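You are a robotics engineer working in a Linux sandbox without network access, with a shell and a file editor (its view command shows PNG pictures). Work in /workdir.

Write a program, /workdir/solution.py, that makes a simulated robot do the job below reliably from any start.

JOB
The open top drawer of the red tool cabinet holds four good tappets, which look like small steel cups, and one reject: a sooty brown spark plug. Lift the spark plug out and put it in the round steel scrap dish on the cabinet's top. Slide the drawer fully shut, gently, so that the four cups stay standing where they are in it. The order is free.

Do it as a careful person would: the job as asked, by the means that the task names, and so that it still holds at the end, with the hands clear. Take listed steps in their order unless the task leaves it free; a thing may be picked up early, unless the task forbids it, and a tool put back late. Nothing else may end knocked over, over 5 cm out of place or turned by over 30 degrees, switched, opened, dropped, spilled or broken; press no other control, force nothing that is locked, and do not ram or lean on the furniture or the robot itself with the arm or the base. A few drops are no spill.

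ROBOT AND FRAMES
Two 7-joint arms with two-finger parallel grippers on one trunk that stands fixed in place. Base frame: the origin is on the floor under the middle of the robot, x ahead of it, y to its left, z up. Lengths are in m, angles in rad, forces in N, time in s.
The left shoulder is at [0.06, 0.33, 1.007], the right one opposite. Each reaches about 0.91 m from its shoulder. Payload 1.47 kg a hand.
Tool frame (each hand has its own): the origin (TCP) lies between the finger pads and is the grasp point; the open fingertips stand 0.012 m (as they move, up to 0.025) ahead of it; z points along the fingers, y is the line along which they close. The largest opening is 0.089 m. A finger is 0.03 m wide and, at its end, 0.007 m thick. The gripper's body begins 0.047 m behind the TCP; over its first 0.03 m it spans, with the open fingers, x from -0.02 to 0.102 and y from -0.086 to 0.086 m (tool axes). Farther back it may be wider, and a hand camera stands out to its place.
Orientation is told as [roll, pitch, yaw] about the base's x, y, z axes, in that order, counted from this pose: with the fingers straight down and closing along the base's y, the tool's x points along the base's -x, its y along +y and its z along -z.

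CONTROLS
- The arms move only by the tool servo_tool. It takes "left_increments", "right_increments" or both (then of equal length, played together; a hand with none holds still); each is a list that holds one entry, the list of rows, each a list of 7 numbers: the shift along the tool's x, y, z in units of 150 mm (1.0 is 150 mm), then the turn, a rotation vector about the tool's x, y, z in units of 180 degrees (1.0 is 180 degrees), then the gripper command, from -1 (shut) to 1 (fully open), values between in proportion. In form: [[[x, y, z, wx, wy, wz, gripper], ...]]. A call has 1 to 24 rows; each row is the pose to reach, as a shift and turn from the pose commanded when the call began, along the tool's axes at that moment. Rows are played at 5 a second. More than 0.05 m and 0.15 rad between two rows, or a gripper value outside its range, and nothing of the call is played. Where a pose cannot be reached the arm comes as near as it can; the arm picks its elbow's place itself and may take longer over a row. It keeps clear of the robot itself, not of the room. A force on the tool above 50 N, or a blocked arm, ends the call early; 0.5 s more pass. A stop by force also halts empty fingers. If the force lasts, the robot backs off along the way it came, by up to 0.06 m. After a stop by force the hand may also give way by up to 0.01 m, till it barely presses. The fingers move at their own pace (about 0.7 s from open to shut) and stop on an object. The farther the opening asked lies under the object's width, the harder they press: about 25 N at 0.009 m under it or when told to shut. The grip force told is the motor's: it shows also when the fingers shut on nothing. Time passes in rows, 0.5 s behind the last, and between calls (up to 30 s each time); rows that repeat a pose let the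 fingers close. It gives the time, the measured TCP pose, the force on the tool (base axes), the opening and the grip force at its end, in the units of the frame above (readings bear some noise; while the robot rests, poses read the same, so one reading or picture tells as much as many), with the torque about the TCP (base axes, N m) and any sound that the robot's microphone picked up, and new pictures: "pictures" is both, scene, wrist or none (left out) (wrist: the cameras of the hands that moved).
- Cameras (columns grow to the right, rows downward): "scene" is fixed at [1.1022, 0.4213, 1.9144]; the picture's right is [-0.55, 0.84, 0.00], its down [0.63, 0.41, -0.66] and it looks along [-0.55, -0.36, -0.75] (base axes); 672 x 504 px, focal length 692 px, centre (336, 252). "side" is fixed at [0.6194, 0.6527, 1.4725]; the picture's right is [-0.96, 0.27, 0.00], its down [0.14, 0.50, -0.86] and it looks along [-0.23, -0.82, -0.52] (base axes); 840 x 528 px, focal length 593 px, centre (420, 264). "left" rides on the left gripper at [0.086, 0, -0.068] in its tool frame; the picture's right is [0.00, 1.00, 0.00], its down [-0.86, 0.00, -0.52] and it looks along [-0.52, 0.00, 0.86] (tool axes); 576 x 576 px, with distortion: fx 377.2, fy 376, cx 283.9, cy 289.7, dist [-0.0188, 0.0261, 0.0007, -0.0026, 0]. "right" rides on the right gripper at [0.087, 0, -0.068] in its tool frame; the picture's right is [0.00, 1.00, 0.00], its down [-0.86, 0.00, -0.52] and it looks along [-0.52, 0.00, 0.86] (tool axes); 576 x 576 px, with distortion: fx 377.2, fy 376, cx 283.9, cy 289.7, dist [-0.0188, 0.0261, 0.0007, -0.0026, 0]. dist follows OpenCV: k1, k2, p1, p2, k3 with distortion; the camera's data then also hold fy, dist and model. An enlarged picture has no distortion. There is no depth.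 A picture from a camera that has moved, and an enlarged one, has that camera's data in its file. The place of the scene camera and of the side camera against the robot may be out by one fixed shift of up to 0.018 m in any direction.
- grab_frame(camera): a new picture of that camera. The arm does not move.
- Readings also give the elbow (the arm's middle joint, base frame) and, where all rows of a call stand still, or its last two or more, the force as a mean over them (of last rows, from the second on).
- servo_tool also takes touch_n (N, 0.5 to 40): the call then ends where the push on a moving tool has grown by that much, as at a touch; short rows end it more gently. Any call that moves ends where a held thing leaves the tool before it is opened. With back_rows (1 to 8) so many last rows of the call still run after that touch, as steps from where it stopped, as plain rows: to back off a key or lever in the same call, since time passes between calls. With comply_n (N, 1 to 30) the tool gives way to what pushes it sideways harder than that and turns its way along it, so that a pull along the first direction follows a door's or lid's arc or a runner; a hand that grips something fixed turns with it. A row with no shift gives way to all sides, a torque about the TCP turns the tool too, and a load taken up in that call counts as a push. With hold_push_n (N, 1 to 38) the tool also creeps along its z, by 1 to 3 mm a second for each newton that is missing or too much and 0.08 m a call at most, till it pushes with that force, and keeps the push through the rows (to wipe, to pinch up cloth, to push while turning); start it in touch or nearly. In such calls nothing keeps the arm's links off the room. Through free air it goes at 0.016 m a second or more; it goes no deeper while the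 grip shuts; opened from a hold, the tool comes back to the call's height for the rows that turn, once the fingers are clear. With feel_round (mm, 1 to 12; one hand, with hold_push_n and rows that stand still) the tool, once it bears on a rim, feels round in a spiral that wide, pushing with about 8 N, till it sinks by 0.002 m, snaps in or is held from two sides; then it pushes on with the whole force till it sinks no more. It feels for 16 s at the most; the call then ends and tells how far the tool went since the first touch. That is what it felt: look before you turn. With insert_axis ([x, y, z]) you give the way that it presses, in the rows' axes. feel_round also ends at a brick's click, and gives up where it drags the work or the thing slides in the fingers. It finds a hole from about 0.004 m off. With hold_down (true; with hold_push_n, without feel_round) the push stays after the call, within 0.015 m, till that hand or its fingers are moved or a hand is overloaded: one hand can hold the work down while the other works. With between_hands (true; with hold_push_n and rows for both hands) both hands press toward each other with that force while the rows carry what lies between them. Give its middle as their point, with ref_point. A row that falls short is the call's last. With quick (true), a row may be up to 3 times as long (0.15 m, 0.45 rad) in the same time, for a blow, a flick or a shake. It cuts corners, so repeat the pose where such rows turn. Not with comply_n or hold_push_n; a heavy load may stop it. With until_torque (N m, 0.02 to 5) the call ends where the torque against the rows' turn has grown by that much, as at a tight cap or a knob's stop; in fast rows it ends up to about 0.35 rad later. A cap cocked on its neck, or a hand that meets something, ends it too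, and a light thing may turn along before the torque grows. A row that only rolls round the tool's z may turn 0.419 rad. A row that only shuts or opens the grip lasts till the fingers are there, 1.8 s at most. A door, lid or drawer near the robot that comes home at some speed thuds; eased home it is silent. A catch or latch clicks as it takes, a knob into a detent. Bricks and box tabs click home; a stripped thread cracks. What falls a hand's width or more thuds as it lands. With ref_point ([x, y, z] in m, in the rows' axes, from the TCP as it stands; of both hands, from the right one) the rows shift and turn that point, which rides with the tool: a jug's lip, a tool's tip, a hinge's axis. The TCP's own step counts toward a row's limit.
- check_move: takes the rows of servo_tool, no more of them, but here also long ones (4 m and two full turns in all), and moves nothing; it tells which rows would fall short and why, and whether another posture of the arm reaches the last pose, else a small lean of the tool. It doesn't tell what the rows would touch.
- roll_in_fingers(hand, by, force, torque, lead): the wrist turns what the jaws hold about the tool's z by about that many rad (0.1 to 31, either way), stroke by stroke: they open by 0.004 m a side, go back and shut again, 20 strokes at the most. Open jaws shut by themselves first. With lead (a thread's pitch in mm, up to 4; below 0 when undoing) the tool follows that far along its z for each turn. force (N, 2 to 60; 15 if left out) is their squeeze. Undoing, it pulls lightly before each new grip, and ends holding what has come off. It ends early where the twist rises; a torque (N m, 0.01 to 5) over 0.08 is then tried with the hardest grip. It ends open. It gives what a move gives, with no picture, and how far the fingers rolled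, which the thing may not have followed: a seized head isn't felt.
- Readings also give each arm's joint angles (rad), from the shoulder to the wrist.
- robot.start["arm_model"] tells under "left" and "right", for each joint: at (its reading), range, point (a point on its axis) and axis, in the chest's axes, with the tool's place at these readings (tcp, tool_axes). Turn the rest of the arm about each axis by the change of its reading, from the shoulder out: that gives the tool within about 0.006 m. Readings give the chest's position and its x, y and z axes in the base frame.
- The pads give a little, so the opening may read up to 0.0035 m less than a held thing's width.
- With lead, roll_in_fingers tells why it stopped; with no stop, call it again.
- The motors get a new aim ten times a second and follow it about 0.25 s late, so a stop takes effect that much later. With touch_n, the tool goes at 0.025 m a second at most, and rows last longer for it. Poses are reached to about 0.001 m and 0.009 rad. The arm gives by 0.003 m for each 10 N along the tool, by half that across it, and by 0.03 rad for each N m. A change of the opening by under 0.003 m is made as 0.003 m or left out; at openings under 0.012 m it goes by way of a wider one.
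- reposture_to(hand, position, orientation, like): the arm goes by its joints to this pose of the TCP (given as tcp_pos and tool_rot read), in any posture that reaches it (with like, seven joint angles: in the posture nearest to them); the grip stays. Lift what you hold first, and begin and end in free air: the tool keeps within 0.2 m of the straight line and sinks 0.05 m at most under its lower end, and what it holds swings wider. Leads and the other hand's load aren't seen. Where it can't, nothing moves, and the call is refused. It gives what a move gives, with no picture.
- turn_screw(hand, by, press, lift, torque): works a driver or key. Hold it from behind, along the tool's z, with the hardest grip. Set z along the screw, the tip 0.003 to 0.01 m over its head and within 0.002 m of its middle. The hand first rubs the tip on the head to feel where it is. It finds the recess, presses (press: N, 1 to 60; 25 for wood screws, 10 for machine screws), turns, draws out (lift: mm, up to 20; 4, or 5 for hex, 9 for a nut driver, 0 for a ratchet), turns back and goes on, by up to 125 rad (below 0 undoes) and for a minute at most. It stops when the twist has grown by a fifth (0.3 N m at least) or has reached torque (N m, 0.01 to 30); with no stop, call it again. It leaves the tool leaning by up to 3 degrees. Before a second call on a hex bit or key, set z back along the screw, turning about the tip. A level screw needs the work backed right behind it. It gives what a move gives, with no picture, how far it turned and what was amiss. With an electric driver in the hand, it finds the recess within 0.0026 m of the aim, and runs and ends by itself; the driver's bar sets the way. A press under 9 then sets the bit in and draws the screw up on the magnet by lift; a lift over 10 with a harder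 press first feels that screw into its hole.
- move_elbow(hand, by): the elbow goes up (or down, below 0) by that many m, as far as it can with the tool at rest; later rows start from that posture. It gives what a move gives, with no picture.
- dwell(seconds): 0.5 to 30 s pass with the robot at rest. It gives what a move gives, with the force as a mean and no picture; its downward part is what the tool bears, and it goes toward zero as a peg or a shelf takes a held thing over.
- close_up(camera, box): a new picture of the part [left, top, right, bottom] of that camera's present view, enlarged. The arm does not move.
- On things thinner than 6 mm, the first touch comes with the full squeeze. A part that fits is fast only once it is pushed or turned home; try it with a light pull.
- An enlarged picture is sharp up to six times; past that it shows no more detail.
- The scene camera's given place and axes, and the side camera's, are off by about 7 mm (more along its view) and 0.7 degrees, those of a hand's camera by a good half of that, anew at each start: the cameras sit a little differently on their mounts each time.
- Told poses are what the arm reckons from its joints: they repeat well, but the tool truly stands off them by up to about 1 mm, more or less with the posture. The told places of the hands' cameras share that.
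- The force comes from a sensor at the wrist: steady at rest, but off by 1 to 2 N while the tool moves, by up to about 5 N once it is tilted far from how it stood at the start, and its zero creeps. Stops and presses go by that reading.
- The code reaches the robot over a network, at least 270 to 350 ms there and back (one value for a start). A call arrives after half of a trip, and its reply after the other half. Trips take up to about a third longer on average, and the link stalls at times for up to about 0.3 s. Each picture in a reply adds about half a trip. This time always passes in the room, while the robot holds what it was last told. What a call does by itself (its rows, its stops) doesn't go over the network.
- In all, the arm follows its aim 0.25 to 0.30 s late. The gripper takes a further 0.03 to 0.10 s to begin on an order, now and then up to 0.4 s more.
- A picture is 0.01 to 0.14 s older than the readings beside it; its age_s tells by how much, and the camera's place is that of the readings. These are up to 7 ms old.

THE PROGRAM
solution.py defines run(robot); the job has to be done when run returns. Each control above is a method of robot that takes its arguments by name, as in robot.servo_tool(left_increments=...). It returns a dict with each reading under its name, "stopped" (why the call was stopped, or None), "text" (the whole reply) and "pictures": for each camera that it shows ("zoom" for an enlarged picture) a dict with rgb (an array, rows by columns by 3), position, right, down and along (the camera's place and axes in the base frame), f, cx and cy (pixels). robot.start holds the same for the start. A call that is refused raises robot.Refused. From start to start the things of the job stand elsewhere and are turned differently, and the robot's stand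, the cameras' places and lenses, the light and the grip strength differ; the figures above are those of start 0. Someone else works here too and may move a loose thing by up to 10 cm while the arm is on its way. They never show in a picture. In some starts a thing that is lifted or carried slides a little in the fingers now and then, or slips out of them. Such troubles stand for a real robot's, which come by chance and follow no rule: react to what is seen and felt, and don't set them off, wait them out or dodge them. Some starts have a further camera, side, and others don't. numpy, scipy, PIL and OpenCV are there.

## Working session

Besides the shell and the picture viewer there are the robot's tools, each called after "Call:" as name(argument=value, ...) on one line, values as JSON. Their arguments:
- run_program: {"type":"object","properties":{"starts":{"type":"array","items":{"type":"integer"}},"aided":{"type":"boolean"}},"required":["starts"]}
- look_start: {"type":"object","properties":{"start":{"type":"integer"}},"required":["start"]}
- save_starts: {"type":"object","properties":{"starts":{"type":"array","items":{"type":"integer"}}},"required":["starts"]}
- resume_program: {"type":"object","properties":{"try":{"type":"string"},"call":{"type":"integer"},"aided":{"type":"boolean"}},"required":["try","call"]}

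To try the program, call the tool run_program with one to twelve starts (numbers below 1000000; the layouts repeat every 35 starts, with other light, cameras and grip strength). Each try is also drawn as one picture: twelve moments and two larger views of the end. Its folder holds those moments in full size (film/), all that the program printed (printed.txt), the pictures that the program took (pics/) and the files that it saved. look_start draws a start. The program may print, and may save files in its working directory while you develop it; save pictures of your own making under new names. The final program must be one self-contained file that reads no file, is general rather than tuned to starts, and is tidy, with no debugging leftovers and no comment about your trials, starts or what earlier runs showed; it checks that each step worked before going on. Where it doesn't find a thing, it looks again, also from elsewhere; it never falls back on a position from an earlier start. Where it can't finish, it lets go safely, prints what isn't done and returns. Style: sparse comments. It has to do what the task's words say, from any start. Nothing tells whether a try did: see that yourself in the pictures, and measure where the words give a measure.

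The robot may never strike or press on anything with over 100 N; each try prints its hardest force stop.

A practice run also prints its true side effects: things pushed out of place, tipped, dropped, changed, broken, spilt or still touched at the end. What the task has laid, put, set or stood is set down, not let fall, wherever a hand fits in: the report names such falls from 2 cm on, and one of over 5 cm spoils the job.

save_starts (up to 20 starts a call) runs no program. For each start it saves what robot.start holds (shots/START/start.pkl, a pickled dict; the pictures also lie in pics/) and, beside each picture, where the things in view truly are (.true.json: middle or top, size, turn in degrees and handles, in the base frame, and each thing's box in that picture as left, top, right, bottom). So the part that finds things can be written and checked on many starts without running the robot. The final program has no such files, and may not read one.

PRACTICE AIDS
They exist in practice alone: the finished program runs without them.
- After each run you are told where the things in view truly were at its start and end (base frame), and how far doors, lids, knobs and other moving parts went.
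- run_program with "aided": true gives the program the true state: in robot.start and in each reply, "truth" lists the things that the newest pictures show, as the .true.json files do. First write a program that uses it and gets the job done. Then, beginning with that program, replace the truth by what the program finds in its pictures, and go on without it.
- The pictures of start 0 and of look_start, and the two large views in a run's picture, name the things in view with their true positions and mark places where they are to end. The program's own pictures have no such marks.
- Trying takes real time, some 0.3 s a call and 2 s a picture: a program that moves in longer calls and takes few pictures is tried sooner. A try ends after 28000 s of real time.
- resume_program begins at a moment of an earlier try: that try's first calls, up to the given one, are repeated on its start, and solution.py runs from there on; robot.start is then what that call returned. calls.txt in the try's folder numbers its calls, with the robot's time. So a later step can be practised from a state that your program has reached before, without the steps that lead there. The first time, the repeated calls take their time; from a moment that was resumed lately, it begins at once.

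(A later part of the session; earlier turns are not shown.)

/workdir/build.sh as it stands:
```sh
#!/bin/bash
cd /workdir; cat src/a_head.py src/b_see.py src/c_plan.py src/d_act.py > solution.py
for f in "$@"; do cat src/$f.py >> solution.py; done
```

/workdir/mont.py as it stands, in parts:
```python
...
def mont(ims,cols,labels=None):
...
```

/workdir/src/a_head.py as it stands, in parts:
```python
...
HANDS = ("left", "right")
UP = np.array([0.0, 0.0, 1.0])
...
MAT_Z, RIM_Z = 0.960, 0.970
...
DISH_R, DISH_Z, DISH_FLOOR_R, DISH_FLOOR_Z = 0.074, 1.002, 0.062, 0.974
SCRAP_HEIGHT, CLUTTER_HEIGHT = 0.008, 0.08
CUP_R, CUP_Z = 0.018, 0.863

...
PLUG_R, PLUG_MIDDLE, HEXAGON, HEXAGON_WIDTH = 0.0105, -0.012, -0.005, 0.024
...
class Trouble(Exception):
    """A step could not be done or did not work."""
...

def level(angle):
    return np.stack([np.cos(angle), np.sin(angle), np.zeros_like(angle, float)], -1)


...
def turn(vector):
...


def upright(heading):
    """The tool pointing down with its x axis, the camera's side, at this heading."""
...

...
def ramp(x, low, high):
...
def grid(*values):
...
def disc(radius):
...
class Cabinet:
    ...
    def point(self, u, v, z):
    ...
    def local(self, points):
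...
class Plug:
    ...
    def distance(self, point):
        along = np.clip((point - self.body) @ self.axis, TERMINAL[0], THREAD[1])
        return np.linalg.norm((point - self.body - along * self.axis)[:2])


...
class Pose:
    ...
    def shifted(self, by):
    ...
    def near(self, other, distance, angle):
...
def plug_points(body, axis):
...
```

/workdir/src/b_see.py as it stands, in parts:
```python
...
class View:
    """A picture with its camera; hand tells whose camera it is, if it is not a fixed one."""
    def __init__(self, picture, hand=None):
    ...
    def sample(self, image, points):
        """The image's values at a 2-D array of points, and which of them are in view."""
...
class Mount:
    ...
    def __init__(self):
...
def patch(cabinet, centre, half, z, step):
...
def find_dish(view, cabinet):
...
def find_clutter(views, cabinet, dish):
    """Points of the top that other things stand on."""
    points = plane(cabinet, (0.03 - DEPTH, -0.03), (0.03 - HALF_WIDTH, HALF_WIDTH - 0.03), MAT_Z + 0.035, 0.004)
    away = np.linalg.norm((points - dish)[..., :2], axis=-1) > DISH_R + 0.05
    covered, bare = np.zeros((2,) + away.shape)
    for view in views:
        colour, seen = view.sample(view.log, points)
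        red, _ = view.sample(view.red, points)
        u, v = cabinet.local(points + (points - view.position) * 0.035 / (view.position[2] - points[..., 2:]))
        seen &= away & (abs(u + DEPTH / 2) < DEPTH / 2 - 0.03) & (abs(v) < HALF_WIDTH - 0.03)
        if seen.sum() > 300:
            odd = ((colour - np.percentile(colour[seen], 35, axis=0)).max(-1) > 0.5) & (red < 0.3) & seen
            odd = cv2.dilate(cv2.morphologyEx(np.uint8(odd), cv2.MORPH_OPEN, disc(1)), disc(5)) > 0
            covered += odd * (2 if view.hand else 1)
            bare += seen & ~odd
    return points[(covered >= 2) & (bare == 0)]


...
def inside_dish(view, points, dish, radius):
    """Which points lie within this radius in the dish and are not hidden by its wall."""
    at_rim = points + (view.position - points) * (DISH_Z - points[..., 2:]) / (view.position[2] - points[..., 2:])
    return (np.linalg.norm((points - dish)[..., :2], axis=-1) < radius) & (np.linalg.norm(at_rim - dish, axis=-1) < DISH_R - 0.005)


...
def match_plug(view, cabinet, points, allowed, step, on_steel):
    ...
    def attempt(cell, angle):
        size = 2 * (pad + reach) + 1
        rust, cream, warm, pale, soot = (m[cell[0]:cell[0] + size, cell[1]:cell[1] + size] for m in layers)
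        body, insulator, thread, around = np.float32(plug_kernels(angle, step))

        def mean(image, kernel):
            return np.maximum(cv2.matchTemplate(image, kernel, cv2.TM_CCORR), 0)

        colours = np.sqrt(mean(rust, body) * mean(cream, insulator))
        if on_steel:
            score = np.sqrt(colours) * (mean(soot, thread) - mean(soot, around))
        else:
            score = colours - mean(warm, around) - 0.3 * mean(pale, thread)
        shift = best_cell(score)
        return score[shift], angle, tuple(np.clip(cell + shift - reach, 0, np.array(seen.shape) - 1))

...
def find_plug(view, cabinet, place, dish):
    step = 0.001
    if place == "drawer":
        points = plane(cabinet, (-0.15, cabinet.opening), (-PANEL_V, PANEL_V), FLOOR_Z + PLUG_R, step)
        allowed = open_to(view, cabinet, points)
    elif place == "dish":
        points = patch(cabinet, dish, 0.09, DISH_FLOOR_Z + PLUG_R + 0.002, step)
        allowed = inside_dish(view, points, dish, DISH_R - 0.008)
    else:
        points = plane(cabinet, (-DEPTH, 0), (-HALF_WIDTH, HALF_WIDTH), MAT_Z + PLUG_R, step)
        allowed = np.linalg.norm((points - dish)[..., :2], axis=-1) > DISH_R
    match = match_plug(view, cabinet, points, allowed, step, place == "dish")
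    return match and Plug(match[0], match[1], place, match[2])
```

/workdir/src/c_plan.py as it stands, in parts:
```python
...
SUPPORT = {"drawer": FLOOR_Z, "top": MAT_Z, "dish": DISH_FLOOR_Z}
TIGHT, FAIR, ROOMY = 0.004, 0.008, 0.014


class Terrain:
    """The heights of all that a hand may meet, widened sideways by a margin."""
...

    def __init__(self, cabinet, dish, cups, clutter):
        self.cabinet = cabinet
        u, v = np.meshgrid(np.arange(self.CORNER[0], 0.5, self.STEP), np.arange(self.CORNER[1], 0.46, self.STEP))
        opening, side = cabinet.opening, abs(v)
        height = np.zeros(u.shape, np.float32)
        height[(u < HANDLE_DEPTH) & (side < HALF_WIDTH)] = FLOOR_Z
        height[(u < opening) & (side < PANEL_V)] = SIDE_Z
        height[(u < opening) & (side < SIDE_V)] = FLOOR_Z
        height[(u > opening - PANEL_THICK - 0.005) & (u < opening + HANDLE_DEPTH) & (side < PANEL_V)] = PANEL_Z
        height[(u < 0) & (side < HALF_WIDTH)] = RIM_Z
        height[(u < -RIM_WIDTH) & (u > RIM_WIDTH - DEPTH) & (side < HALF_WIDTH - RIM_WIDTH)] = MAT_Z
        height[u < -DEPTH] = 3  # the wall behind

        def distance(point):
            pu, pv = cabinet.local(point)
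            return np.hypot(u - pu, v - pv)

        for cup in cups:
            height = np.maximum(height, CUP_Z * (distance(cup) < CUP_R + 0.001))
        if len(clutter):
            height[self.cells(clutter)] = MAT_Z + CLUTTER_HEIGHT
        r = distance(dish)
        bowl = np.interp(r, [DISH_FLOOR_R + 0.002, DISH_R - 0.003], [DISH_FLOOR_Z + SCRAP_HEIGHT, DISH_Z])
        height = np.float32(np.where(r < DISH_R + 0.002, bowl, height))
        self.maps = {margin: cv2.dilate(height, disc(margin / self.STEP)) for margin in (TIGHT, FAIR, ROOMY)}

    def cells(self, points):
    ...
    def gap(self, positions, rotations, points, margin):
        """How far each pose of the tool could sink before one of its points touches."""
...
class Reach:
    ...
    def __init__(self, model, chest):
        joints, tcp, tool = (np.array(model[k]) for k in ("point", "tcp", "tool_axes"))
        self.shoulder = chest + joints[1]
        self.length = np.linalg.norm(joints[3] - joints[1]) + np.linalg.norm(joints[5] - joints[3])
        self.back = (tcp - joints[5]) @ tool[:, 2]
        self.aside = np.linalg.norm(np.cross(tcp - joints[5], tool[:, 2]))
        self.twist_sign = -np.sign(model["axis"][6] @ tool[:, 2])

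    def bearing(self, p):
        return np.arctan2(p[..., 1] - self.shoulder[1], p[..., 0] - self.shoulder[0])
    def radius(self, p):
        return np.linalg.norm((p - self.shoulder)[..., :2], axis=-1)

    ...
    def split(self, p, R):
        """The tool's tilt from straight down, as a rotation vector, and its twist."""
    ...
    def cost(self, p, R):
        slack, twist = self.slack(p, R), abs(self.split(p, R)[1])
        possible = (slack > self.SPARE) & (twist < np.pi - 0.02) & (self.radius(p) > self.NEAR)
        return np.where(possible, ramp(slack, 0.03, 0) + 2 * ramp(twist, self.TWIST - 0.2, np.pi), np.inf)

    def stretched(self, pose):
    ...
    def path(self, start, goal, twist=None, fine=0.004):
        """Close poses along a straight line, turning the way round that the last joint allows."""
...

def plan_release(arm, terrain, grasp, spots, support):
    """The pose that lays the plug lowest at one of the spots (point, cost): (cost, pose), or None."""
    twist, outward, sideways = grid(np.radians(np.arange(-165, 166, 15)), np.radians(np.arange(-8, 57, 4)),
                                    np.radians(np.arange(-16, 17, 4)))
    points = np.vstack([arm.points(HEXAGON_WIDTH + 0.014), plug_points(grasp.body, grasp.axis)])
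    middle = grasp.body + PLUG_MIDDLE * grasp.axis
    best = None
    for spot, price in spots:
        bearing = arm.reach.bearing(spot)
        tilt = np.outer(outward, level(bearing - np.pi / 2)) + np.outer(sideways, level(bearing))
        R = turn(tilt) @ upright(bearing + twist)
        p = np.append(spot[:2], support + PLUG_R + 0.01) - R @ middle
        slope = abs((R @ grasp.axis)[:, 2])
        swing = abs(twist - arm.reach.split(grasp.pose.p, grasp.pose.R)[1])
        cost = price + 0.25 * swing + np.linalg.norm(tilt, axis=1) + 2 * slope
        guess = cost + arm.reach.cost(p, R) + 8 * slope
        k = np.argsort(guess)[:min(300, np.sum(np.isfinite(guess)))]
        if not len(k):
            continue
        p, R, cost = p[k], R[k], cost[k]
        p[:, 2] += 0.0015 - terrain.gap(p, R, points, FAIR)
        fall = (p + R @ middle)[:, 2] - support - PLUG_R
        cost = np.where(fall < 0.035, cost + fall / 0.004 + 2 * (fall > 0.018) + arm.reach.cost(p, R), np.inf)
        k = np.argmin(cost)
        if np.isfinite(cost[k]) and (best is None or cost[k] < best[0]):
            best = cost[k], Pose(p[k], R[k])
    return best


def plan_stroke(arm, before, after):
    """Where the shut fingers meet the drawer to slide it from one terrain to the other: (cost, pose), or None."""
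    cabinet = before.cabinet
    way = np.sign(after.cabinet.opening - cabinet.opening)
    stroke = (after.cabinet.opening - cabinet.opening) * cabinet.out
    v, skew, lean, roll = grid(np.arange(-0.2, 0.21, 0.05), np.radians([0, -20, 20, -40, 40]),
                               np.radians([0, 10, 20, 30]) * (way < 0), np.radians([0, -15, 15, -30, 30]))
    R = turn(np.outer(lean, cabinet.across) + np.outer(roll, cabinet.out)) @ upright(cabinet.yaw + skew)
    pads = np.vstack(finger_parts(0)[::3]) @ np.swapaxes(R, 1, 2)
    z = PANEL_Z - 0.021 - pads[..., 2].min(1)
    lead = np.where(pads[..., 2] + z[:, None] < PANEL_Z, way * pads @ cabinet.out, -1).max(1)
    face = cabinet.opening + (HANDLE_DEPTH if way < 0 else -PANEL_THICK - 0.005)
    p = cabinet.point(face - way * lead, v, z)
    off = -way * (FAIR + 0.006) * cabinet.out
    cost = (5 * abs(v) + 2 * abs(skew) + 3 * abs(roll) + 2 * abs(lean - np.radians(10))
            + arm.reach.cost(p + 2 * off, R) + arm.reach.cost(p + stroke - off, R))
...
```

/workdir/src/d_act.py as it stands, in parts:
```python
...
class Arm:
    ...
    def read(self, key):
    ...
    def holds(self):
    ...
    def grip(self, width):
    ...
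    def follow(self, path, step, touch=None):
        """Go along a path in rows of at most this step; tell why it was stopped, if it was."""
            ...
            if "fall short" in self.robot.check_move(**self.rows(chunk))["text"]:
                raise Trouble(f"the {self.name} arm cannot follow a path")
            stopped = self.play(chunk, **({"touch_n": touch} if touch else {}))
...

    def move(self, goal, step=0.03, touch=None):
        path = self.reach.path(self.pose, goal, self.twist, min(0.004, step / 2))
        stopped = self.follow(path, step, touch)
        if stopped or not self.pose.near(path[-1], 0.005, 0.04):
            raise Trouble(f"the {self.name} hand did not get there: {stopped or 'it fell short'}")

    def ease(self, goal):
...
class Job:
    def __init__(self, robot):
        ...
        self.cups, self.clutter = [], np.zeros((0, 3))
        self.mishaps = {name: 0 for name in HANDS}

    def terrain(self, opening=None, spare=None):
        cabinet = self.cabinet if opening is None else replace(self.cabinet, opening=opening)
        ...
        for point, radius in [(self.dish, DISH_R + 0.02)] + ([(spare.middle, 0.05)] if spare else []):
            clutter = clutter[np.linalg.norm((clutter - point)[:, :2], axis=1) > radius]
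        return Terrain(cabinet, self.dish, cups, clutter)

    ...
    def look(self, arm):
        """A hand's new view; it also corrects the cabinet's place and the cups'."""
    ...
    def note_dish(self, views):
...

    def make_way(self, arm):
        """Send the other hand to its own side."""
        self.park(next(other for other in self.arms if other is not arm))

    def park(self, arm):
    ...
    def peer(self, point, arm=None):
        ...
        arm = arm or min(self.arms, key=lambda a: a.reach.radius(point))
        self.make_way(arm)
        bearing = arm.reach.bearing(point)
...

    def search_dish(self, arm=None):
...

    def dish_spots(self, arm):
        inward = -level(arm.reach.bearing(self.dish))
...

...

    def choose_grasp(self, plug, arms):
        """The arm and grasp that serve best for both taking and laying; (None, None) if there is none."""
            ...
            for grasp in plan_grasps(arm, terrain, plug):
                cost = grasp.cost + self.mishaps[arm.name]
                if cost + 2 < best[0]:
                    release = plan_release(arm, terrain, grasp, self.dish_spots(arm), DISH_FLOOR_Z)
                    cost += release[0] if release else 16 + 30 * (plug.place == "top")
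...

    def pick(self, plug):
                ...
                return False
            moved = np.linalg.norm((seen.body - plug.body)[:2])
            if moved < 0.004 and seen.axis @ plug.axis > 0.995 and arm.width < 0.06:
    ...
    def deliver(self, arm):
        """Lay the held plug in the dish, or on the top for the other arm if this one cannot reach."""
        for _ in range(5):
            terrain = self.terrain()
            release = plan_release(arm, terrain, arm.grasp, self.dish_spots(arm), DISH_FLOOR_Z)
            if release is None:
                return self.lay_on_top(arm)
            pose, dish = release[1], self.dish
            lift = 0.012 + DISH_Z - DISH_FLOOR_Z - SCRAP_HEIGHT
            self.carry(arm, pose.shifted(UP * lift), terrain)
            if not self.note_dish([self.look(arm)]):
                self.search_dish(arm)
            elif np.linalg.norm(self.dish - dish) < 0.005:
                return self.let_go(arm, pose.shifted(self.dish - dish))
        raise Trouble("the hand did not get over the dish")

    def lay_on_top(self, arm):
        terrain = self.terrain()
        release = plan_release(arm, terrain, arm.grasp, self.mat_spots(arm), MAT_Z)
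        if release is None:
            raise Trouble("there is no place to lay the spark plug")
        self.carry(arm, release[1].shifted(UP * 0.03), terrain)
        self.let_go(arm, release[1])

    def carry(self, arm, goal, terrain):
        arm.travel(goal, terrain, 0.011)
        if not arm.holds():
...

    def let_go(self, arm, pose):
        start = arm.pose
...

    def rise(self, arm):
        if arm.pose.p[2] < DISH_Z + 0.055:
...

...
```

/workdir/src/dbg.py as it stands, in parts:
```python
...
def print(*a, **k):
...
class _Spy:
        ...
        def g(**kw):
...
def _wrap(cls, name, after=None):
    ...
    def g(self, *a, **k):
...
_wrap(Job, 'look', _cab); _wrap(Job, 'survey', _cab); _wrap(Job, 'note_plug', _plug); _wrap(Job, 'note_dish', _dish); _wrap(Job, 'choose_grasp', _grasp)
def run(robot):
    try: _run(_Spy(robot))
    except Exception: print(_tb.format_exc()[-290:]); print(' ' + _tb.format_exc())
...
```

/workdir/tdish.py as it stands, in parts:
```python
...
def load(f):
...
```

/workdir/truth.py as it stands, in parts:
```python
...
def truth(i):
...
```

```bash
cd /workdir && python - <<'E'
from truth import truth
th=truth(2)
for n in ('rusty nut','rusty washer','bucket tappet','sooty spark plug'): print(n,th[n][0]['size'])
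E
python - <<'E'
s=open('src/a_head.py').read()
s=s.replace("SCRAP_HEIGHT, CLUTTER_HEIGHT = 0.008, 0.08\n","NUT_R, NUT_HEIGHT, WASHER_HEIGHT, CLUTTER_HEIGHT = 0.010, 0.008, 0.002, 0.08\n")
open('src/a_head.py','w').write(s)

s=open('src/b_see.py').read()
s=s.replace("score = np.sqrt(colours) * (mean(soot, thread) - mean(soot, around))","score = np.sqrt(np.sqrt(colours) * np.maximum(mean(soot, thread) - mean(soot, around), 0))")
s=s.replace('''    return (np.linalg.norm((points - dish)[..., :2], axis=-1) < radius) & (np.linalg.norm(at_rim - dish, axis=-1) < DISH_R - 0.005)
''','''    return (apart(points, dish) < radius) & (apart(at_rim, dish) < DISH_R - 0.005)


def find_nuts(view, cabinet, dish):
    """Points of the dish's floor where a nut may lie: round a dark hole, or out of sight."""
    step = 0.001
    points = patch(cabinet, dish, DISH_R, DISH_FLOOR_Z + NUT_HEIGHT / 2, step)
    grey, seen = view.sample(view.grey, points)
    seen &= inside_dish(view, points, dish, DISH_R)
    floor = seen & (apart(points, dish) < DISH_FLOOR_R - 0.008)
    if floor.sum() < 1000:
        return points.reshape(-1, 3)
    darkness = cv2.morphologyEx(grey, cv2.MORPH_BLACKHAT, disc(13))
    holes = floor & (darkness > 0.85)
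    return points[(cv2.dilate(np.uint8(holes), disc(NUT_R / step)) > 0) | ~seen]
''')
s=s.replace("away = np.linalg.norm((points - dish)[..., :2], axis=-1) > DISH_R + 0.05","away = apart(points, dish) > DISH_R + 0.05")
s=s.replace("allowed = np.linalg.norm((points - dish)[..., :2], axis=-1) > DISH_R\n","allowed = apart(points, dish) > DISH_R\n")
open('src/b_see.py','w').write(s)

s=open('src/a_head.py').read()
s=s.replace('''def level(angle):''','''def apart(a, b):
    """The level distance between points."""
    return np.linalg.norm((a - b)[..., :2], axis=-1)


def level(angle):''')
s=s.replace("return np.linalg.norm((point - self.body - along * self.axis)[:2])","return apart(point, self.body + along * self.axis)")
open('src/a_head.py','w').write(s)

s=open('src/c_plan.py').read()
s=s.replace("def __init__(self, cabinet, dish, cups, clutter):","def __init__(self, cabinet, dish, cups, clutter, nuts):")
s=s.replace('''        bowl = np.interp(r, [DISH_FLOOR_R + 0.002, DISH_R - 0.003], [DISH_FLOOR_Z + SCRAP_HEIGHT, DISH_Z])
        height = np.float32(np.where(r < DISH_R + 0.002, bowl, height))
        self.maps = {margin: cv2.dilate(height, disc(margin / self.STEP)) for margin in (TIGHT, FAIR, ROOMY)}
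''','''        bowl = np.interp(r, [DISH_FLOOR_R, DISH_R - 0.003], [DISH_FLOOR_Z + WASHER_HEIGHT, DISH_Z])
        height = np.float32(np.where(r < DISH_R + 0.002, bowl, height))
        scrap = np.float32(r < DISH_R) * (DISH_FLOOR_Z + NUT_HEIGHT)
        if nuts is not None:
            taken = np.zeros_like(scrap)
            taken[self.cells(nuts)] = 1
            scrap *= taken
        self.maps = {margin: np.maximum(cv2.dilate(height, disc(margin / self.STEP)), scrap)
                     for margin in (TIGHT, FAIR, ROOMY)}
''')
s=s.replace('''        self.twist_sign = -np.sign(model["axis"][6] @ tool[:, 2])
''','''        self.twist_sign = -np.sign(model["axis"][6] @ tool[:, 2])
        self.failed = []
''')
s=s.replace("return np.linalg.norm((p - self.shoulder)[..., :2], axis=-1)","return apart(p, self.shoulder)")
s=s.replace('''        return np.where(possible, ramp(slack, 0.03, 0) + 2 * ramp(twist, self.TWIST - 0.2, np.pi), np.inf)
''','''        cost = ramp(slack, 0.03, 0) + 2 * ramp(twist, self.TWIST - 0.2, np.pi)
        for pose in self.failed:
            cost += 3 * (apart(p, pose.p) < 0.04) * (np.sum(R * pose.R, axis=(-2, -1)) > 1 + 2 * np.cos(0.3))
        return np.where(possible, cost, np.inf)
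''')
old=s[s.index("def plan_release"):s.index("def plan_stroke")]
new='''def plan_release(arm, terrain, grasp, spots, prices, support):
    """The pose that lays the plug lowest at one of the spots: (cost, pose), or None."""
    twist, outward, sideways = grid(np.radians(np.arange(-165, 166, 15)), np.radians(np.arange(-8, 57, 4)),
                                    np.radians(np.arange(-16, 17, 4)))
    swing = abs(twist - arm.reach.split(arm.pose.p, arm.pose.R)[1] if arm.holds()
                else twist - arm.reach.split(grasp.pose.p, grasp.pose.R)[1])
    middle = grasp.body + PLUG_MIDDLE * grasp.axis
    options = []
    for spot, price in zip(spots, prices):
        bearing = arm.reach.bearing(spot)
        tilt = np.outer(outward, level(bearing - np.pi / 2)) + np.outer(sideways, level(bearing))
        R = turn(tilt) @ upright(bearing + twist)
        p = np.append(spot[:2], support + PLUG_R + 0.005) - R @ middle
        slope, tilt = abs((R @ grasp.axis)[:, 2]), np.linalg.norm(tilt, axis=1)
        cost = price + 0.25 * swing + tilt + 2 * slope
        guess = cost + arm.reach.cost(p, R) + 8 * slope + 5 * tilt
        k = np.argsort(guess)[:min(100, np.isfinite(guess).sum())]
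        options.append((p[k], R[k], cost[k]))
    p, R, cost = (np.concatenate(part) for part in zip(*options))
    points = np.vstack([arm.points(HEXAGON_WIDTH + PLAY), plug_points(grasp.body, grasp.axis)])
    if not len(cost):
        return None
    p[:, 2] += 0.001 - terrain.gap(p, R, points, FAIR)
    fall = (p + R @ middle)[:, 2] - support - PLUG_R
    cost = np.where(fall < 0.035, cost + fall / 0.003 + 2 * (fall > 0.018) + arm.reach.cost(p, R), np.inf)
    k = np.argmin(cost)
    return (cost[k], Pose(p[k], R[k])) if np.isfinite(cost[k]) else None


'''
s=s.replace(old,new).replace("TIGHT, FAIR, ROOMY = 0.004, 0.008, 0.014\n","TIGHT, FAIR, ROOMY = 0.004, 0.008, 0.014\nPLAY = 0.008\n")
open('src/c_plan.py','w').write(s)

s=open('src/d_act.py').read()
s=s.replace('''        path = self.reach.path(self.pose, goal, self.twist, min(0.004, step / 2))
        stopped = self.follow(path, step, touch)
        if stopped or not self.pose.near(path[-1], 0.005, 0.04):
            raise''','''        path = self.reach.path(self.pose, goal, self.twist, min(0.004, step / 2))
        stopped = self.follow(path, step, touch)
        if stopped or not self.pose.near(path[-1], 0.005, 0.04):
            self.reach.failed.append(goal)
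            raise''')
s=s.replace('''                raise Trouble(f"the {self.name} arm cannot follow a path")''','''                self.reach.failed.append(path[-1])
                raise Trouble(f"the {self.name} arm cannot follow a path")''')
s=s.replace("        self.mishaps = {name: 0 for name in HANDS}\n","")
s=s.replace("def terrain(self, opening=None, spare=None):","def terrain(self, opening=None, spare=None, nuts=None):")
s=s.replace("clutter = clutter[np.linalg.norm((clutter - point)[:, :2], axis=1) > radius]","clutter = clutter[apart(clutter, point) > radius]")
s=s.replace("return Terrain(cabinet, self.dish, cups, clutter)","return Terrain(cabinet, self.dish, cups, clutter, nuts)")
old=s[s.index("    def dish_spots"):s.index("    def choose_grasp")]
new='''    def plan_in_dish(self, arm, terrain, grasp, spread=0.0):
        if spread:
            shifts = grid(*[np.linspace(-spread, spread, 9)] * 2, [0]).T
            shifts = shifts[np.linalg.norm(shifts, axis=1) < 1.05 * spread]
        else:
            shifts = -np.outer([0, 0.008, 0.016], level(arm.reach.bearing(self.dish)))
        return plan_release(arm, terrain, grasp, self.dish + shifts, 25 * np.linalg.norm(shifts, axis=1), DISH_FLOOR_Z)

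    def plan_on_top(self, arm, terrain):
        """A free place on the top, best near the other arm."""
        spots = self.cabinet.point(*grid((-0.07, -0.15), np.arange(-0.24, 0.25, 0.06)), MAT_Z)
        spots = spots[apart(spots, self.dish) > DISH_R + 0.07]
        return plan_release(arm, terrain, arm.grasp, spots, 30 * ramp(self.other(arm).reach.radius(spots), 0.6, 1.6), MAT_Z)

'''
s=s.replace(old,new)
s=s.replace('''    def make_way(self, arm):
        """Send the other hand to its own side."""
        self.park(next(other for other in self.arms if other is not arm))
''','''    def other(self, arm):
        return next(other for other in self.arms if other is not arm)
''').replace("self.make_way(arm)","self.park(self.other(arm))")
s=s.replace("cost = grasp.cost + self.mishaps[arm.name]\n","cost = grasp.cost\n")
s=s.replace("release = plan_release(arm, terrain, grasp, self.dish_spots(arm), DISH_FLOOR_Z)","release = self.plan_in_dish(arm, terrain, grasp)")
old=s[s.index("        for _ in range(5):\n            terrain = self.terrain()\n"):s.index("    def carry")]
new='''        for _ in range(5):
            terrain, dish = self.terrain(), self.dish
            release = self.plan_in_dish(arm, terrain, arm.grasp)
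            if release is None:
                return self.lay_on_top(arm)
            self.carry(arm, release[1].shifted(-0.02 * release[1].R[:, 0] + 0.034 * UP), terrain)
            view = self.look(arm)
            if not self.note_dish([view]):
                self.search_dish(arm)
            elif apart(self.dish, dish) < 0.02:
                terrain = self.terrain(nuts=find_nuts(view, self.cabinet, self.dish))
                release = self.plan_in_dish(arm, terrain, arm.grasp, spread=0.028)
                if release:
                    return self.let_go(arm, release[1], terrain)
        raise Trouble("the hand did not get over the dish")

    def lay_on_top(self, arm):
        terrain = self.terrain()
        release = self.plan_on_top(arm, terrain)
        if release is None:
            raise Trouble("there is no place to lay the spark plug")
        self.let_go(arm, release[1], terrain)

'''
s=s.replace(old,new)
old=s[s.index("    def let_go"):s.index("    def rise")]
new='''    def let_go(self, arm, pose, terrain):
        start = pose.shifted(0.036 * UP)
        self.carry(arm, start, terrain)
        stopped = arm.follow(arm.reach.path(start, pose, arm.twist, 0.001), 0.003, touch=3)
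        if stopped and arm.holds() and arm.pose.p[2] > pose.p[2] + 0.018:
            arm.reach.failed.append(pose)
            raise Trouble("something is in the way of laying the spark plug down")
        arm.grip(max(arm.width, HEXAGON_WIDTH) + PLAY)
        arm.grasp = None
        self.rise(arm)

'''
s=s.replace(old,new)
s=s.replace("moved = np.linalg.norm((seen.body - plug.body)[:2])","moved = apart(seen.body, plug.body)")
open('src/d_act.py','w').write(s)

s=open('src/dbg.py').read()
s=s.replace("def run(robot):\n    try","""def _rel(job, r, arm, terrain, g, *a):
    if r and arm.holds():
        q = r[1]; m = q.p + q.R @ (g.body + PLUG_MIDDLE * g.axis)
        print('  release cost %.1f tilt %.0f tw %.2f fall %.4f off %s' % (r[0], np.degrees(np.linalg.norm(arm.reach.split(q.p, q.R)[0])), arm.reach.split(q.p, q.R)[1], m[2] - DISH_FLOOR_Z - PLUG_R, np.round(m - job.dish, 3)[:2]))
_wrap(Job, 'plan_in_dish', _rel)
_fn = find_nuts
def find_nuts(view, cabinet, dish):
    import pickle; pickle.dump((view.cam, view.position, np.uint8(view.free), cabinet.__dict__, dish), open('nuts.pkl', 'wb'))
    return _fn(view, cabinet, dish)
def run(robot):
    try""")
open('src/dbg.py','w').write(s)
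E
./build.sh dbg; python -c "import solution"
```

```text
rusty nut [0.019, 0.016, 0.008]
rusty washer [0.02, 0.02, 0.002]
bucket tappet [0.037, 0.037, 0.026]
sooty spark plug [0.024, 0.021, 0.081]
```

Call:
run_program(starts=[2,9,12,23,32,34,13,20], aided=true)

```text
start 2: the program ran to its end; ended at 140 s after 72 calls; force stops 0; side effects: none; picture: runs/009_start2/film.png
truly, at the start (base frame, m): sooty spark plug middle [0.45, -0.379, 0.848], turned -180.0 degrees; steel parts dish middle [0.324, -0.716, 0.981], turned 62.0 degrees; top tool cabinet drawer middle [0.55, -0.346, 0.863], slid to 0.22 (shut 0.0, open 0.375); rusty nut middle [0.334, -0.697, 0.978], turned 62.0 degrees; rusty washer middle [0.304, -0.706, 0.975], turned 102.0 degrees; rusty washer middle [0.344, -0.724, 0.975], turned -178.0 degrees; rusty nut middle [0.315, -0.736, 0.978], turned 142.0 degrees; bucket tappet middle [0.35, -0.339, 0.85], turned 180.0 degrees
truly, at the end (base frame, m): sooty spark plug middle [0.327, -0.718, 0.986], turned 126.0 degrees; steel parts dish middle [0.324, -0.716, 0.981], turned 62.0 degrees; top tool cabinet drawer middle [0.55, -0.566, 0.863], slid to -0.0 (shut 0.0, open 0.375); rusty nut middle [0.333, -0.694, 0.978], turned 62.0 degrees; rusty washer middle [0.304, -0.706, 0.975], turned 102.0 degrees; rusty washer middle [0.344, -0.724, 0.975], turned -178.0 degrees; rusty nut middle [0.315, -0.736, 0.978], turned 142.0 degrees; bucket tappet middle [0.35, -0.56, 0.85], turned 180.0 degrees; bucket tappet middle [0.55, -0.56, 0.85], turned 180.0 degrees
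truly, parts that move: top tool cabinet drawer slides from 0 (shut) to 375 (open) mm: 220 at the start, -0 to 220 on the way, -0 at the end; third tool cabinet drawer slides from 0 (shut) to 375 (open) mm: 0 at the start, 0 to 0 on the way, 0 at the end; fourth tool cabinet drawer slides from 0 (shut) to 375 (open) mm: 0 at the start, 0 to 0 on the way, 0 at the end; second tool cabinet drawer slides from 0 (shut) to 375 (open) mm: 0 at the start, 0 to 0 on the way, 0 at the end
search_plug pick deliver let_go search_plug slide | grasps 2

start 9: the program ran to its end; ended at 142 s after 77 calls; force stops 0; side effects: none; picture: runs/009_start9/film.png
truly, at the start (base frame, m): sooty spark plug middle [0.657, 0.121, 0.848], turned -135.0 degrees; steel parts dish middle [0.86, -0.174, 0.981], turned 139.0 degrees; top tool cabinet drawer middle [0.704, 0.215, 0.863], slid to 0.22 (shut 0.0, open 0.375); bucket tappet middle [0.558, 0.079, 0.85], turned -135.0 degrees
truly, at the end (base frame, m): sooty spark plug middle [0.827, -0.182, 0.984], turned 16.0 degrees; steel parts dish middle [0.86, -0.174, 0.981], turned 139.0 degrees; top tool cabinet drawer middle [0.859, 0.06, 0.863], slid to -0.0 (shut 0.0, open 0.375)
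truly, parts that move: top tool cabinet drawer slides from 0 (shut) to 375 (open) mm: 220 at the start, -0 to 220 on the way, -0 at the end; second tool cabinet drawer slides from 0 (shut) to 375 (open) mm: 0 at the start, 0 to 0 on the way, 0 at the end; third tool cabinet drawer slides from 0 (shut) to 375 (open) mm: 0 at the start, 0 to 0 on the way, 0 at the end; fourth tool cabinet drawer slides from 0 (shut) to 375 (open) mm: 0 at the start, 0 to 0 on the way, 0 at the end
search_plug pick deliver let_go search_plug slide | grasps 3

start 12: the program ran to its end; ended at 137 s after 75 calls; force stops 0; side effects: none; picture: runs/009_start12/film.png
truly, at the start (base frame, m): sooty spark plug middle [0.587, 0.05, 0.848], turned -135.0 degrees; steel parts dish middle [0.762, -0.064, 0.981], turned 136.0 degrees; top tool cabinet drawer middle [0.633, 0.145, 0.863], slid to 0.22 (shut 0.0, open 0.375)
truly, at the end (base frame, m): sooty spark plug middle [0.735, -0.071, 0.984], turned 22.0 degrees; steel parts dish middle [0.762, -0.064, 0.981], turned 136.0 degrees; top tool cabinet drawer middle [0.789, -0.011, 0.863], slid to -0.0 (shut 0.0, open 0.375)
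truly, parts that move: top tool cabinet drawer slides from 0 (shut) to 375 (open) mm: 220 at the start, -0 to 220 on the way, -0 at the end; second tool cabinet drawer slides from 0 (shut) to 375 (open) mm: 0 at the start, 0 to 0 on the way, 0 at the end; third tool cabinet drawer slides from 0 (shut) to 375 (open) mm: 0 at the start, 0 to 0 on the way, 0 at the end
search_plug pick deliver let_go search_plug slide | grasps 2

start 23: the program ran to its end; ended at 134 s after 76 calls; force stops 0; side effects: none; picture: runs/009_start23/film.png
truly, at the start (base frame, m): sooty spark plug middle [0.622, 0.085, 0.848], turned -135.0 degrees; steel parts dish middle [0.775, 0.017, 0.981], turned 58.0 degrees; top tool cabinet drawer middle [0.669, 0.18, 0.863], slid to 0.22 (shut 0.0, open 0.375); bucket tappet middle [0.523, 0.043, 0.85], turned -135.0 degrees
truly, at the end (base frame, m): sooty spark plug middle [0.752, 0.024, 0.986], turned 167.0 degrees; steel parts dish middle [0.775, 0.017, 0.981], turned 58.0 degrees; top tool cabinet drawer middle [0.824, 0.025, 0.863], slid to -0.0 (shut 0.0, open 0.375)
truly, parts that move: top tool cabinet drawer slides from 0 (shut) to 375 (open) mm: 220 at the start, -0 to 220 on the way, -0 at the end; second tool cabinet drawer slides from 0 (shut) to 375 (open) mm: 0 at the start, 0 to 0 on the way, 0 at the end; third tool cabinet drawer slides from 0 (shut) to 375 (open) mm: 0 at the start, 0 to 0 on the way, 0 at the end; fourth tool cabinet drawer slides from 0 (shut) to 375 (open) mm: 0 at the start, 0 to 0 on the way, 0 at the end
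search_plug pick deliver let_go search_plug slide | grasps 2

start 32: the program ran to its end; ended at 129 s after 72 calls; force stops 0; side effects: none; picture: runs/009_start32/film.png
truly, at the start (base frame, m): sooty spark plug middle [0.657, 0.021, 0.848], turned -45.0 degrees; steel parts dish middle [0.814, 0.09, 0.981], turned -112.0 degrees; top tool cabinet drawer middle [0.562, 0.068, 0.863], slid to 0.22 (shut 0.0, open 0.375); bucket tappet middle [0.445, 0.176, 0.85], turned -45.0 degrees; safety goggles middle [0.663, 0.395, 0.997], turned -35.0 degrees; bucket tappet middle [0.501, 0.12, 0.85], turned -45.0 degrees
truly, at the end (base frame, m): sooty spark plug middle [0.791, 0.1, 0.986], turned -17.0 degrees; steel parts dish middle [0.814, 0.09, 0.981], turned -112.0 degrees; top tool cabinet drawer middle [0.718, 0.223, 0.863], slid to -0.0 (shut 0.0, open 0.375); safety goggles middle [0.663, 0.395, 0.997], turned -35.0 degrees
truly, parts that move: top tool cabinet drawer slides from 0 (shut) to 375 (open) mm: 220 at the start, -0 to 220 on the way, -0 at the end; second tool cabinet drawer slides from 0 (shut) to 375 (open) mm: 0 at the start, 0 to 0 on the way, 0 at the end; fourth tool cabinet drawer slides from 0 (shut) to 375 (open) mm: 0 at the start, 0 to 0 on the way, 0 at the end
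search_plug pick deliver let_go search_plug slide | grasps 2

start 34: the program ran to its end; ended at 145 s after 76 calls; force stops 0; side effects: none; picture: runs/009_start34/film.png
truly, at the start (base frame, m): sooty spark plug middle [0.587, 0.05, 0.848], turned -135.0 degrees; steel parts dish middle [0.845, -0.245, 0.981], turned -87.0 degrees; top tool cabinet drawer middle [0.633, 0.145, 0.863], slid to 0.22 (shut 0.0, open 0.375); bucket tappet middle [0.487, 0.008, 0.85], turned -135.0 degrees
truly, at the end (base frame, m): sooty spark plug middle [0.846, -0.22, 0.995], turned -146.0 degrees; steel parts dish middle [0.845, -0.245, 0.981], turned -87.0 degrees; top tool cabinet drawer middle [0.789, -0.011, 0.863], slid to -0.0 (shut 0.0, open 0.375)
truly, parts that move: top tool cabinet drawer slides from 0 (shut) to 375 (open) mm: 220 at the start, -0 to 220 on the way, -0 at the end; second tool cabinet drawer slides from 0 (shut) to 375 (open) mm: 0 at the start, 0 to 0 on the way, 0 at the end
search_plug pick deliver let_go search_plug slide | grasps 2

start 13: the program ran to its end; ended at 133 s after 75 calls; force stops 0; side effects: none; picture: runs/009_start13/film.png
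truly, at the start (base frame, m): sooty spark plug middle [0.551, 0.085, 0.848], turned -135.0 degrees; steel parts dish middle [0.693, -0.25, 0.981], turned -76.0 degrees; top tool cabinet drawer middle [0.598, 0.18, 0.863], slid to 0.22 (shut 0.0, open 0.375); bucket tappet middle [0.452, 0.043, 0.85], turned -135.0 degrees; rusty nut middle [0.686, -0.229, 0.978], turned 4.0 degrees; rusty washer middle [0.672, -0.258, 0.975], turned 44.0 degrees; rusty nut middle [0.698, -0.271, 0.978], turned -76.0 degrees; rusty washer middle [0.714, -0.244, 0.975], turned -36.0 degrees
truly, at the end (base frame, m): sooty spark plug middle [0.701, -0.247, 0.987], turned -175.0 degrees; steel parts dish middle [0.693, -0.25, 0.981], turned -76.0 degrees; top tool cabinet drawer middle [0.753, 0.025, 0.863], slid to -0.0 (shut 0.0, open 0.375)
truly, parts that move: top tool cabinet drawer slides from 0 (shut) to 375 (open) mm: 220 at the start, -0 to 220 on the way, -0 at the end; second tool cabinet drawer slides from 0 (shut) to 375 (open) mm: 0 at the start, 0 to 0 on the way, 0 at the end; fourth tool cabinet drawer slides from 0 (shut) to 375 (open) mm: 0 at the start, 0 to 0 on the way, 0 at the end
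search_plug pick deliver let_go search_plug slide | grasps 2

start 20: the program ran to its end; ended at 139 s after 75 calls; force stops 0; side effects: none; picture: runs/009_start20/film.png
truly, at the start (base frame, m): sooty spark plug middle [0.587, 0.05, 0.848], turned -135.0 degrees; steel parts dish middle [0.615, -0.174, 0.981], turned -11.0 degrees; top tool cabinet drawer middle [0.633, 0.145, 0.863], slid to 0.22 (shut 0.0, open 0.375); rusty nut middle [0.593, -0.171, 0.978], turned 69.0 degrees; rusty washer middle [0.619, -0.152, 0.975], turned 29.0 degrees; rusty washer middle [0.613, -0.196, 0.975], turned 109.0 degrees; rusty nut middle [0.637, -0.178, 0.978], turned -11.0 degrees; bucket tappet middle [0.487, 0.008, 0.85], turned -135.0 degrees
truly, at the end (base frame, m): sooty spark plug middle [0.626, -0.162, 0.987], turned -143.0 degrees; steel parts dish middle [0.615, -0.174, 0.981], turned -11.0 degrees; top tool cabinet drawer middle [0.789, -0.011, 0.863], slid to -0.0 (shut 0.0, open 0.375)
truly, parts that move: top tool cabinet drawer slides from 0 (shut) to 375 (open) mm: 220 at the start, -0 to 220 on the way, -0 at the end; second tool cabinet drawer slides from 0 (shut) to 375 (open) mm: 0 at the start, 0 to 0 on the way, 0 at the end
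search_plug pick deliver let_go search_plug slide | grasps 2
```

```bash
cd /workdir && for d in runs/009_*; do echo $d $(grep "release cost" $d/log.txt | tail -1) $(grep "plug dish" $d/log.txt | tail -1 | cut -d']' -f2) $(grep -A6 "> let_go" $d/log.txt | grep -c stopped); done; cat > tnut.py <<'E'
import glob,pickle,sys
exec(open('src/a_head.py').read()+open('src/b_see.py').read())
from mont import mont
ims=[];lab=[]
for d in sorted(sum([glob.glob('runs/%s_*'%a) for a in sys.argv[1:]],[])):
    try: cam,pos,free,cab,dish=pickle.load(open(d+'/nuts.pkl','rb'))
    except FileNotFoundError: continue
    v=View(cam,'x'); v.position=pos; v.free=np.float32(free); cab=Cabinet(**cab)
    pts=patch(cab,dish,DISH_R,DISH_FLOOR_Z+.004,.0005)
    im,_=v.sample(np.float32(cam['rgb']),pts); im=np.uint8(im)[...,::-1].copy()
    n=find_nuts(v,cab,dish); u,w=cab.local(n); u0,w0=cab.local(pts[0,0])
    m=np.zeros((149,149),np.uint8); m[np.rint((w-w0)/.001).astype(int),np.rint((u-u0)/.001).astype(int)]=1
    for c in cv2.findContours(m,cv2.RETR_LIST,cv2.CHAIN_APPROX_NONE)[0]: cv2.polylines(im,[c*2],True,(0,255,0),1)
    ims.append(im);lab.append(d[9:])
cv2.imwrite('my/nuts.png',mont(ims,4 if len(ims)<13 else 6,lab))
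E
python tnut.py 009
```

```text
runs/009_start12 release cost 3.2 tilt 16 tw 1.56 fall 0.0064 off [-0.021 -0.007] hd 112.6 sc 0.84 ERR [0.0005 0.0005 0.0025 0
runs/009_start13 release cost 2.6 tilt 0 tw 1.55 fall 0.0074 off [0.007 0. ] hd 91.1 sc 0.83 ERR [-0.0017 -0.0001 -0.0005 1
runs/009_start2 release cost 2.0 tilt 8 tw 1.55 fall 0.0051 off [ 0. -0.007] hd 27.2 sc 0.78 ERR [-0.0027 -0.0009 0.0005 0
runs/009_start20 release cost 1.8 tilt 4 tw 1.81 fall 0.0040 off [0.014 0.007] hd 121.7 sc 0.85 ERR [ 0.0007 -0.0008 -0.0005 0
runs/009_start23 release cost 4.4 tilt 20 tw 1.82 fall 0.0094 off [-0.021 -0. ] hd 80.6 sc 0.83 ERR [-0.0022 -0.001 0.0005 0
runs/009_start32 release cost 4.5 tilt 24 tw -1.56 fall 0.0100 off [-0.021 0.014] hd -107.2 sc 0.83 ERR [0.0015 0.0022 0.0005 0
runs/009_start34 release cost 4.7 tilt 28 tw 1.56 fall 0.0111 off [-0.007 0.014] hd 104.5 sc 0.81 ERR [ 0.0025 -0.0006 -0.0085 0
runs/009_start9 release cost 4.4 tilt 28 tw 1.57 fall 0.0087 off [-0.021 -0.007] hd 107.2 sc 0.83 ERR [-0.0003 -0.0006 0.0025 1
```

View /workdir/my/nuts.png

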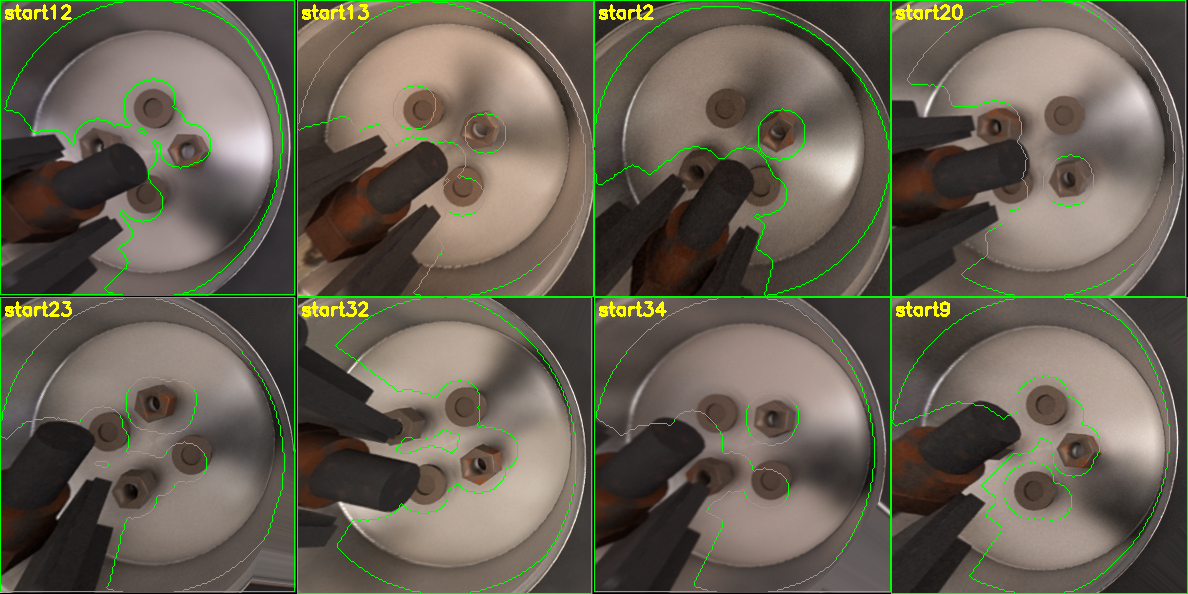

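```bash
cd /workdir && cat > tnut2.py <<'E'
import glob,pickle,sys
exec(open('src/a_head.py').read()+open('src/b_see.py').read())
from truth import truth
for d in sorted(sum([glob.glob('runs/%s_*'%a) for a in sys.argv[1:]],[])):
    cam,pos,free,cab,dish=pickle.load(open(d+'/nuts.pkl','rb'))
    v=View(cam,'x'); v.position=pos; v.free=np.float32(free); cab=Cabinet(**cab)
    pts=patch(cab,dish,DISH_R,DISH_FLOOR_Z+.004,.001)
    g,seen=v.sample(v.grey,pts); col,_=v.sample(v.log,pts)
    yaw=np.radians(truth(int(d.split('start')[1])%35)['steel parts dish'][0]['yaw'])
    b13=cv2.morphologyEx(g,cv2.MORPH_BLACKHAT,disc(13)); b5=cv2.morphologyEx(g,cv2.MORPH_BLACKHAT,disc(5))
    cl=cv2.morphologyEx(g,cv2.MORPH_CLOSE,disc(13))
    m=cv2.medianBlur(g,3); 
    dev=abs(g-cv2.medianBlur(np.uint8(g*40),15)/40.)
    out=[]
    for k in range(4):
        c=dish+.022*level(yaw+k*np.pi/2); r=apart(pts,c); s=r<.007
        if seen[r<.009].mean()<.9: continue
        out.append('%s b13 %.2f b5 %.2f sd %.2f ptp %.2f'%('NW'[k%2],b13[s].max(),b5[s].max(),g[r<.006].std(),np.ptp(g[r<.006])))
    print(d[9:],' | '.join(sorted(out)))
E
python tnut2.py 009
```

```text
start12 N b13 1.31 b5 1.08 sd 0.21 ptp 1.10 | W b13 1.16 b5 0.66 sd 0.13 ptp 0.68
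start13 N b13 0.93 b5 0.71 sd 0.17 ptp 0.85 | W b13 0.87 b5 0.42 sd 0.09 ptp 0.50 | W b13 0.90 b5 0.43 sd 0.09 ptp 0.44
start2 N b13 1.28 b5 1.06 sd 0.24 ptp 1.27 | W b13 0.82 b5 0.38 sd 0.09 ptp 0.44 | W b13 1.09 b5 0.50 sd 0.18 ptp 0.78
start20 N b13 1.24 b5 1.06 sd 0.25 ptp 1.10 | W b13 0.72 b5 0.30 sd 0.07 ptp 0.30
start23 N b13 1.65 b5 1.20 sd 0.31 ptp 1.23 | N b13 2.08 b5 1.62 sd 0.46 ptp 1.73 | W b13 0.90 b5 0.45 sd 0.10 ptp 0.47 | W b13 1.29 b5 0.46 sd 0.13 ptp 0.52
start32 N b13 1.99 b5 1.68 sd 0.37 ptp 1.71 | W b13 0.96 b5 0.45 sd 0.10 ptp 0.47
start34 N b13 1.46 b5 1.10 sd 0.23 ptp 1.20 | W b13 0.80 b5 0.39 sd 0.09 ptp 0.41 | W b13 0.87 b5 0.33 sd 0.09 ptp 0.38
start9 N b13 1.37 b5 1.22 sd 0.21 ptp 1.22 | W b13 1.12 b5 0.60 sd 0.14 ptp 0.62 | W b13 1.13 b5 0.44 sd 0.11 ptp 0.52
```

```bash
cd /workdir && python - <<'E'
s=open('src/b_see.py').read()
s=s.replace('''    darkness = cv2.morphologyEx(grey, cv2.MORPH_BLACKHAT, disc(13))
    holes = floor & (darkness > 0.85)
''','''    holes = floor & (cv2.morphologyEx(grey, cv2.MORPH_BLACKHAT, disc(0.005 / step)) > 0.68)
''').replace('''    floor = seen & (apart(points, dish) < DISH_FLOOR_R - 0.008)
    if floor.sum() < 1000:
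        return points.reshape(-1, 3)
''','''    floor = seen & (apart(points, dish) < DISH_FLOOR_R - 0.008)
''')
open('src/b_see.py','w').write(s)
s=open('src/c_plan.py').read()
s=s.replace('''    points = np.vstack([arm.points(HEXAGON_WIDTH + PLAY), plug_points(grasp.body, grasp.axis)])
    if not len(cost):
        return None
    p[:, 2] += 0.001 - terrain.gap(p, R, points, FAIR)
    fall = (p + R @ middle)[:, 2] - support - PLUG_R
    cost = np.where(fall < 0.035, cost + fall / 0.003 + 2 * (fall > 0.018) + arm.reach.cost(p, R), np.inf)
''','''    if not len(cost):
        return None
    resting = 0.005 - terrain.gap(p, R, plug_points(grasp.body, grasp.axis), FAIR)
    height = 0.001 + np.maximum(resting, 0.005 - terrain.gap(p, R, arm.points(HEXAGON_WIDTH + PLAY), FAIR))
    p[:, 2] += height - 0.005
    cost += (height + resting) / 0.004 + 2 * (height > 0.018) + arm.reach.cost(p, R)
    cost[height > 0.035] = np.inf
''').replace("support + PLUG_R + 0.005) - R @ middle","support + PLUG_R) - R @ middle").replace("resting = 0.005 - terrain","resting = -terrain").replace("0.005 - terrain.gap(p, R, arm","-terrain.gap(p, R, arm").replace("height - 0.005","height")
open('src/c_plan.py','w').write(s)
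s=open('src/d_act.py').read()
s=s.replace("-0.02 * release[1].R[:, 0]","-0.03 * release[1].R[:, 0]").replace("25 * np.linalg.norm(shifts, axis=1)","40 * np.linalg.norm(shifts, axis=1)").replace("spread=0.028","spread=0.024")
open('src/d_act.py','w').write(s)
E
python tnut.py 009; python - <<'E'
import glob,pickle
exec(open('/workdir/src/a_head.py').read()+open('/workdir/src/b_see.py').read())
for d in sorted(glob.glob('/workdir/runs/009_*')):
    cam,pos,free,cab,dish=pickle.load(open(d+'/nuts.pkl','rb'))
    v=View(cam,'x'); v.position=pos; v.free=np.float32(free); cab=Cabinet(**cab)
    print(round(float(find_dish(v,cab)[1]),2),end=' ')
E
python - <<'E'
import cv2,glob,sys
sys.path.insert(0,'/workdir')
from mont import mont
ims=[];lab=[]
for d in sorted(glob.glob('/workdir/runs/009_*')):
    fs=sorted(glob.glob(d+'/pics/*.png'))
    sc=[k for k,f in enumerate(fs) if f.endswith('scene.png')][-1]
    t=open(d+'/log.txt').read()
    h='left' if 'deliver left' in t else 'right'
    f=[f for f in fs[:sc] if f.endswith(h+'.png')][-1]
    ims.append(cv2.resize(cv2.imread(f)[60:500,68:508],(297,297),interpolation=cv2.INTER_AREA));lab.append(d[-7:])
import numpy as np
cv2.imwrite('/workdir/my/m9.png',np.vstack([cv2.imread('/workdir/my/nuts.png'),mont(ims,4,lab)]))
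E
```

```text
0.77 0.66 0.76 0.67 0.75 0.74 0.73 0.75 
```

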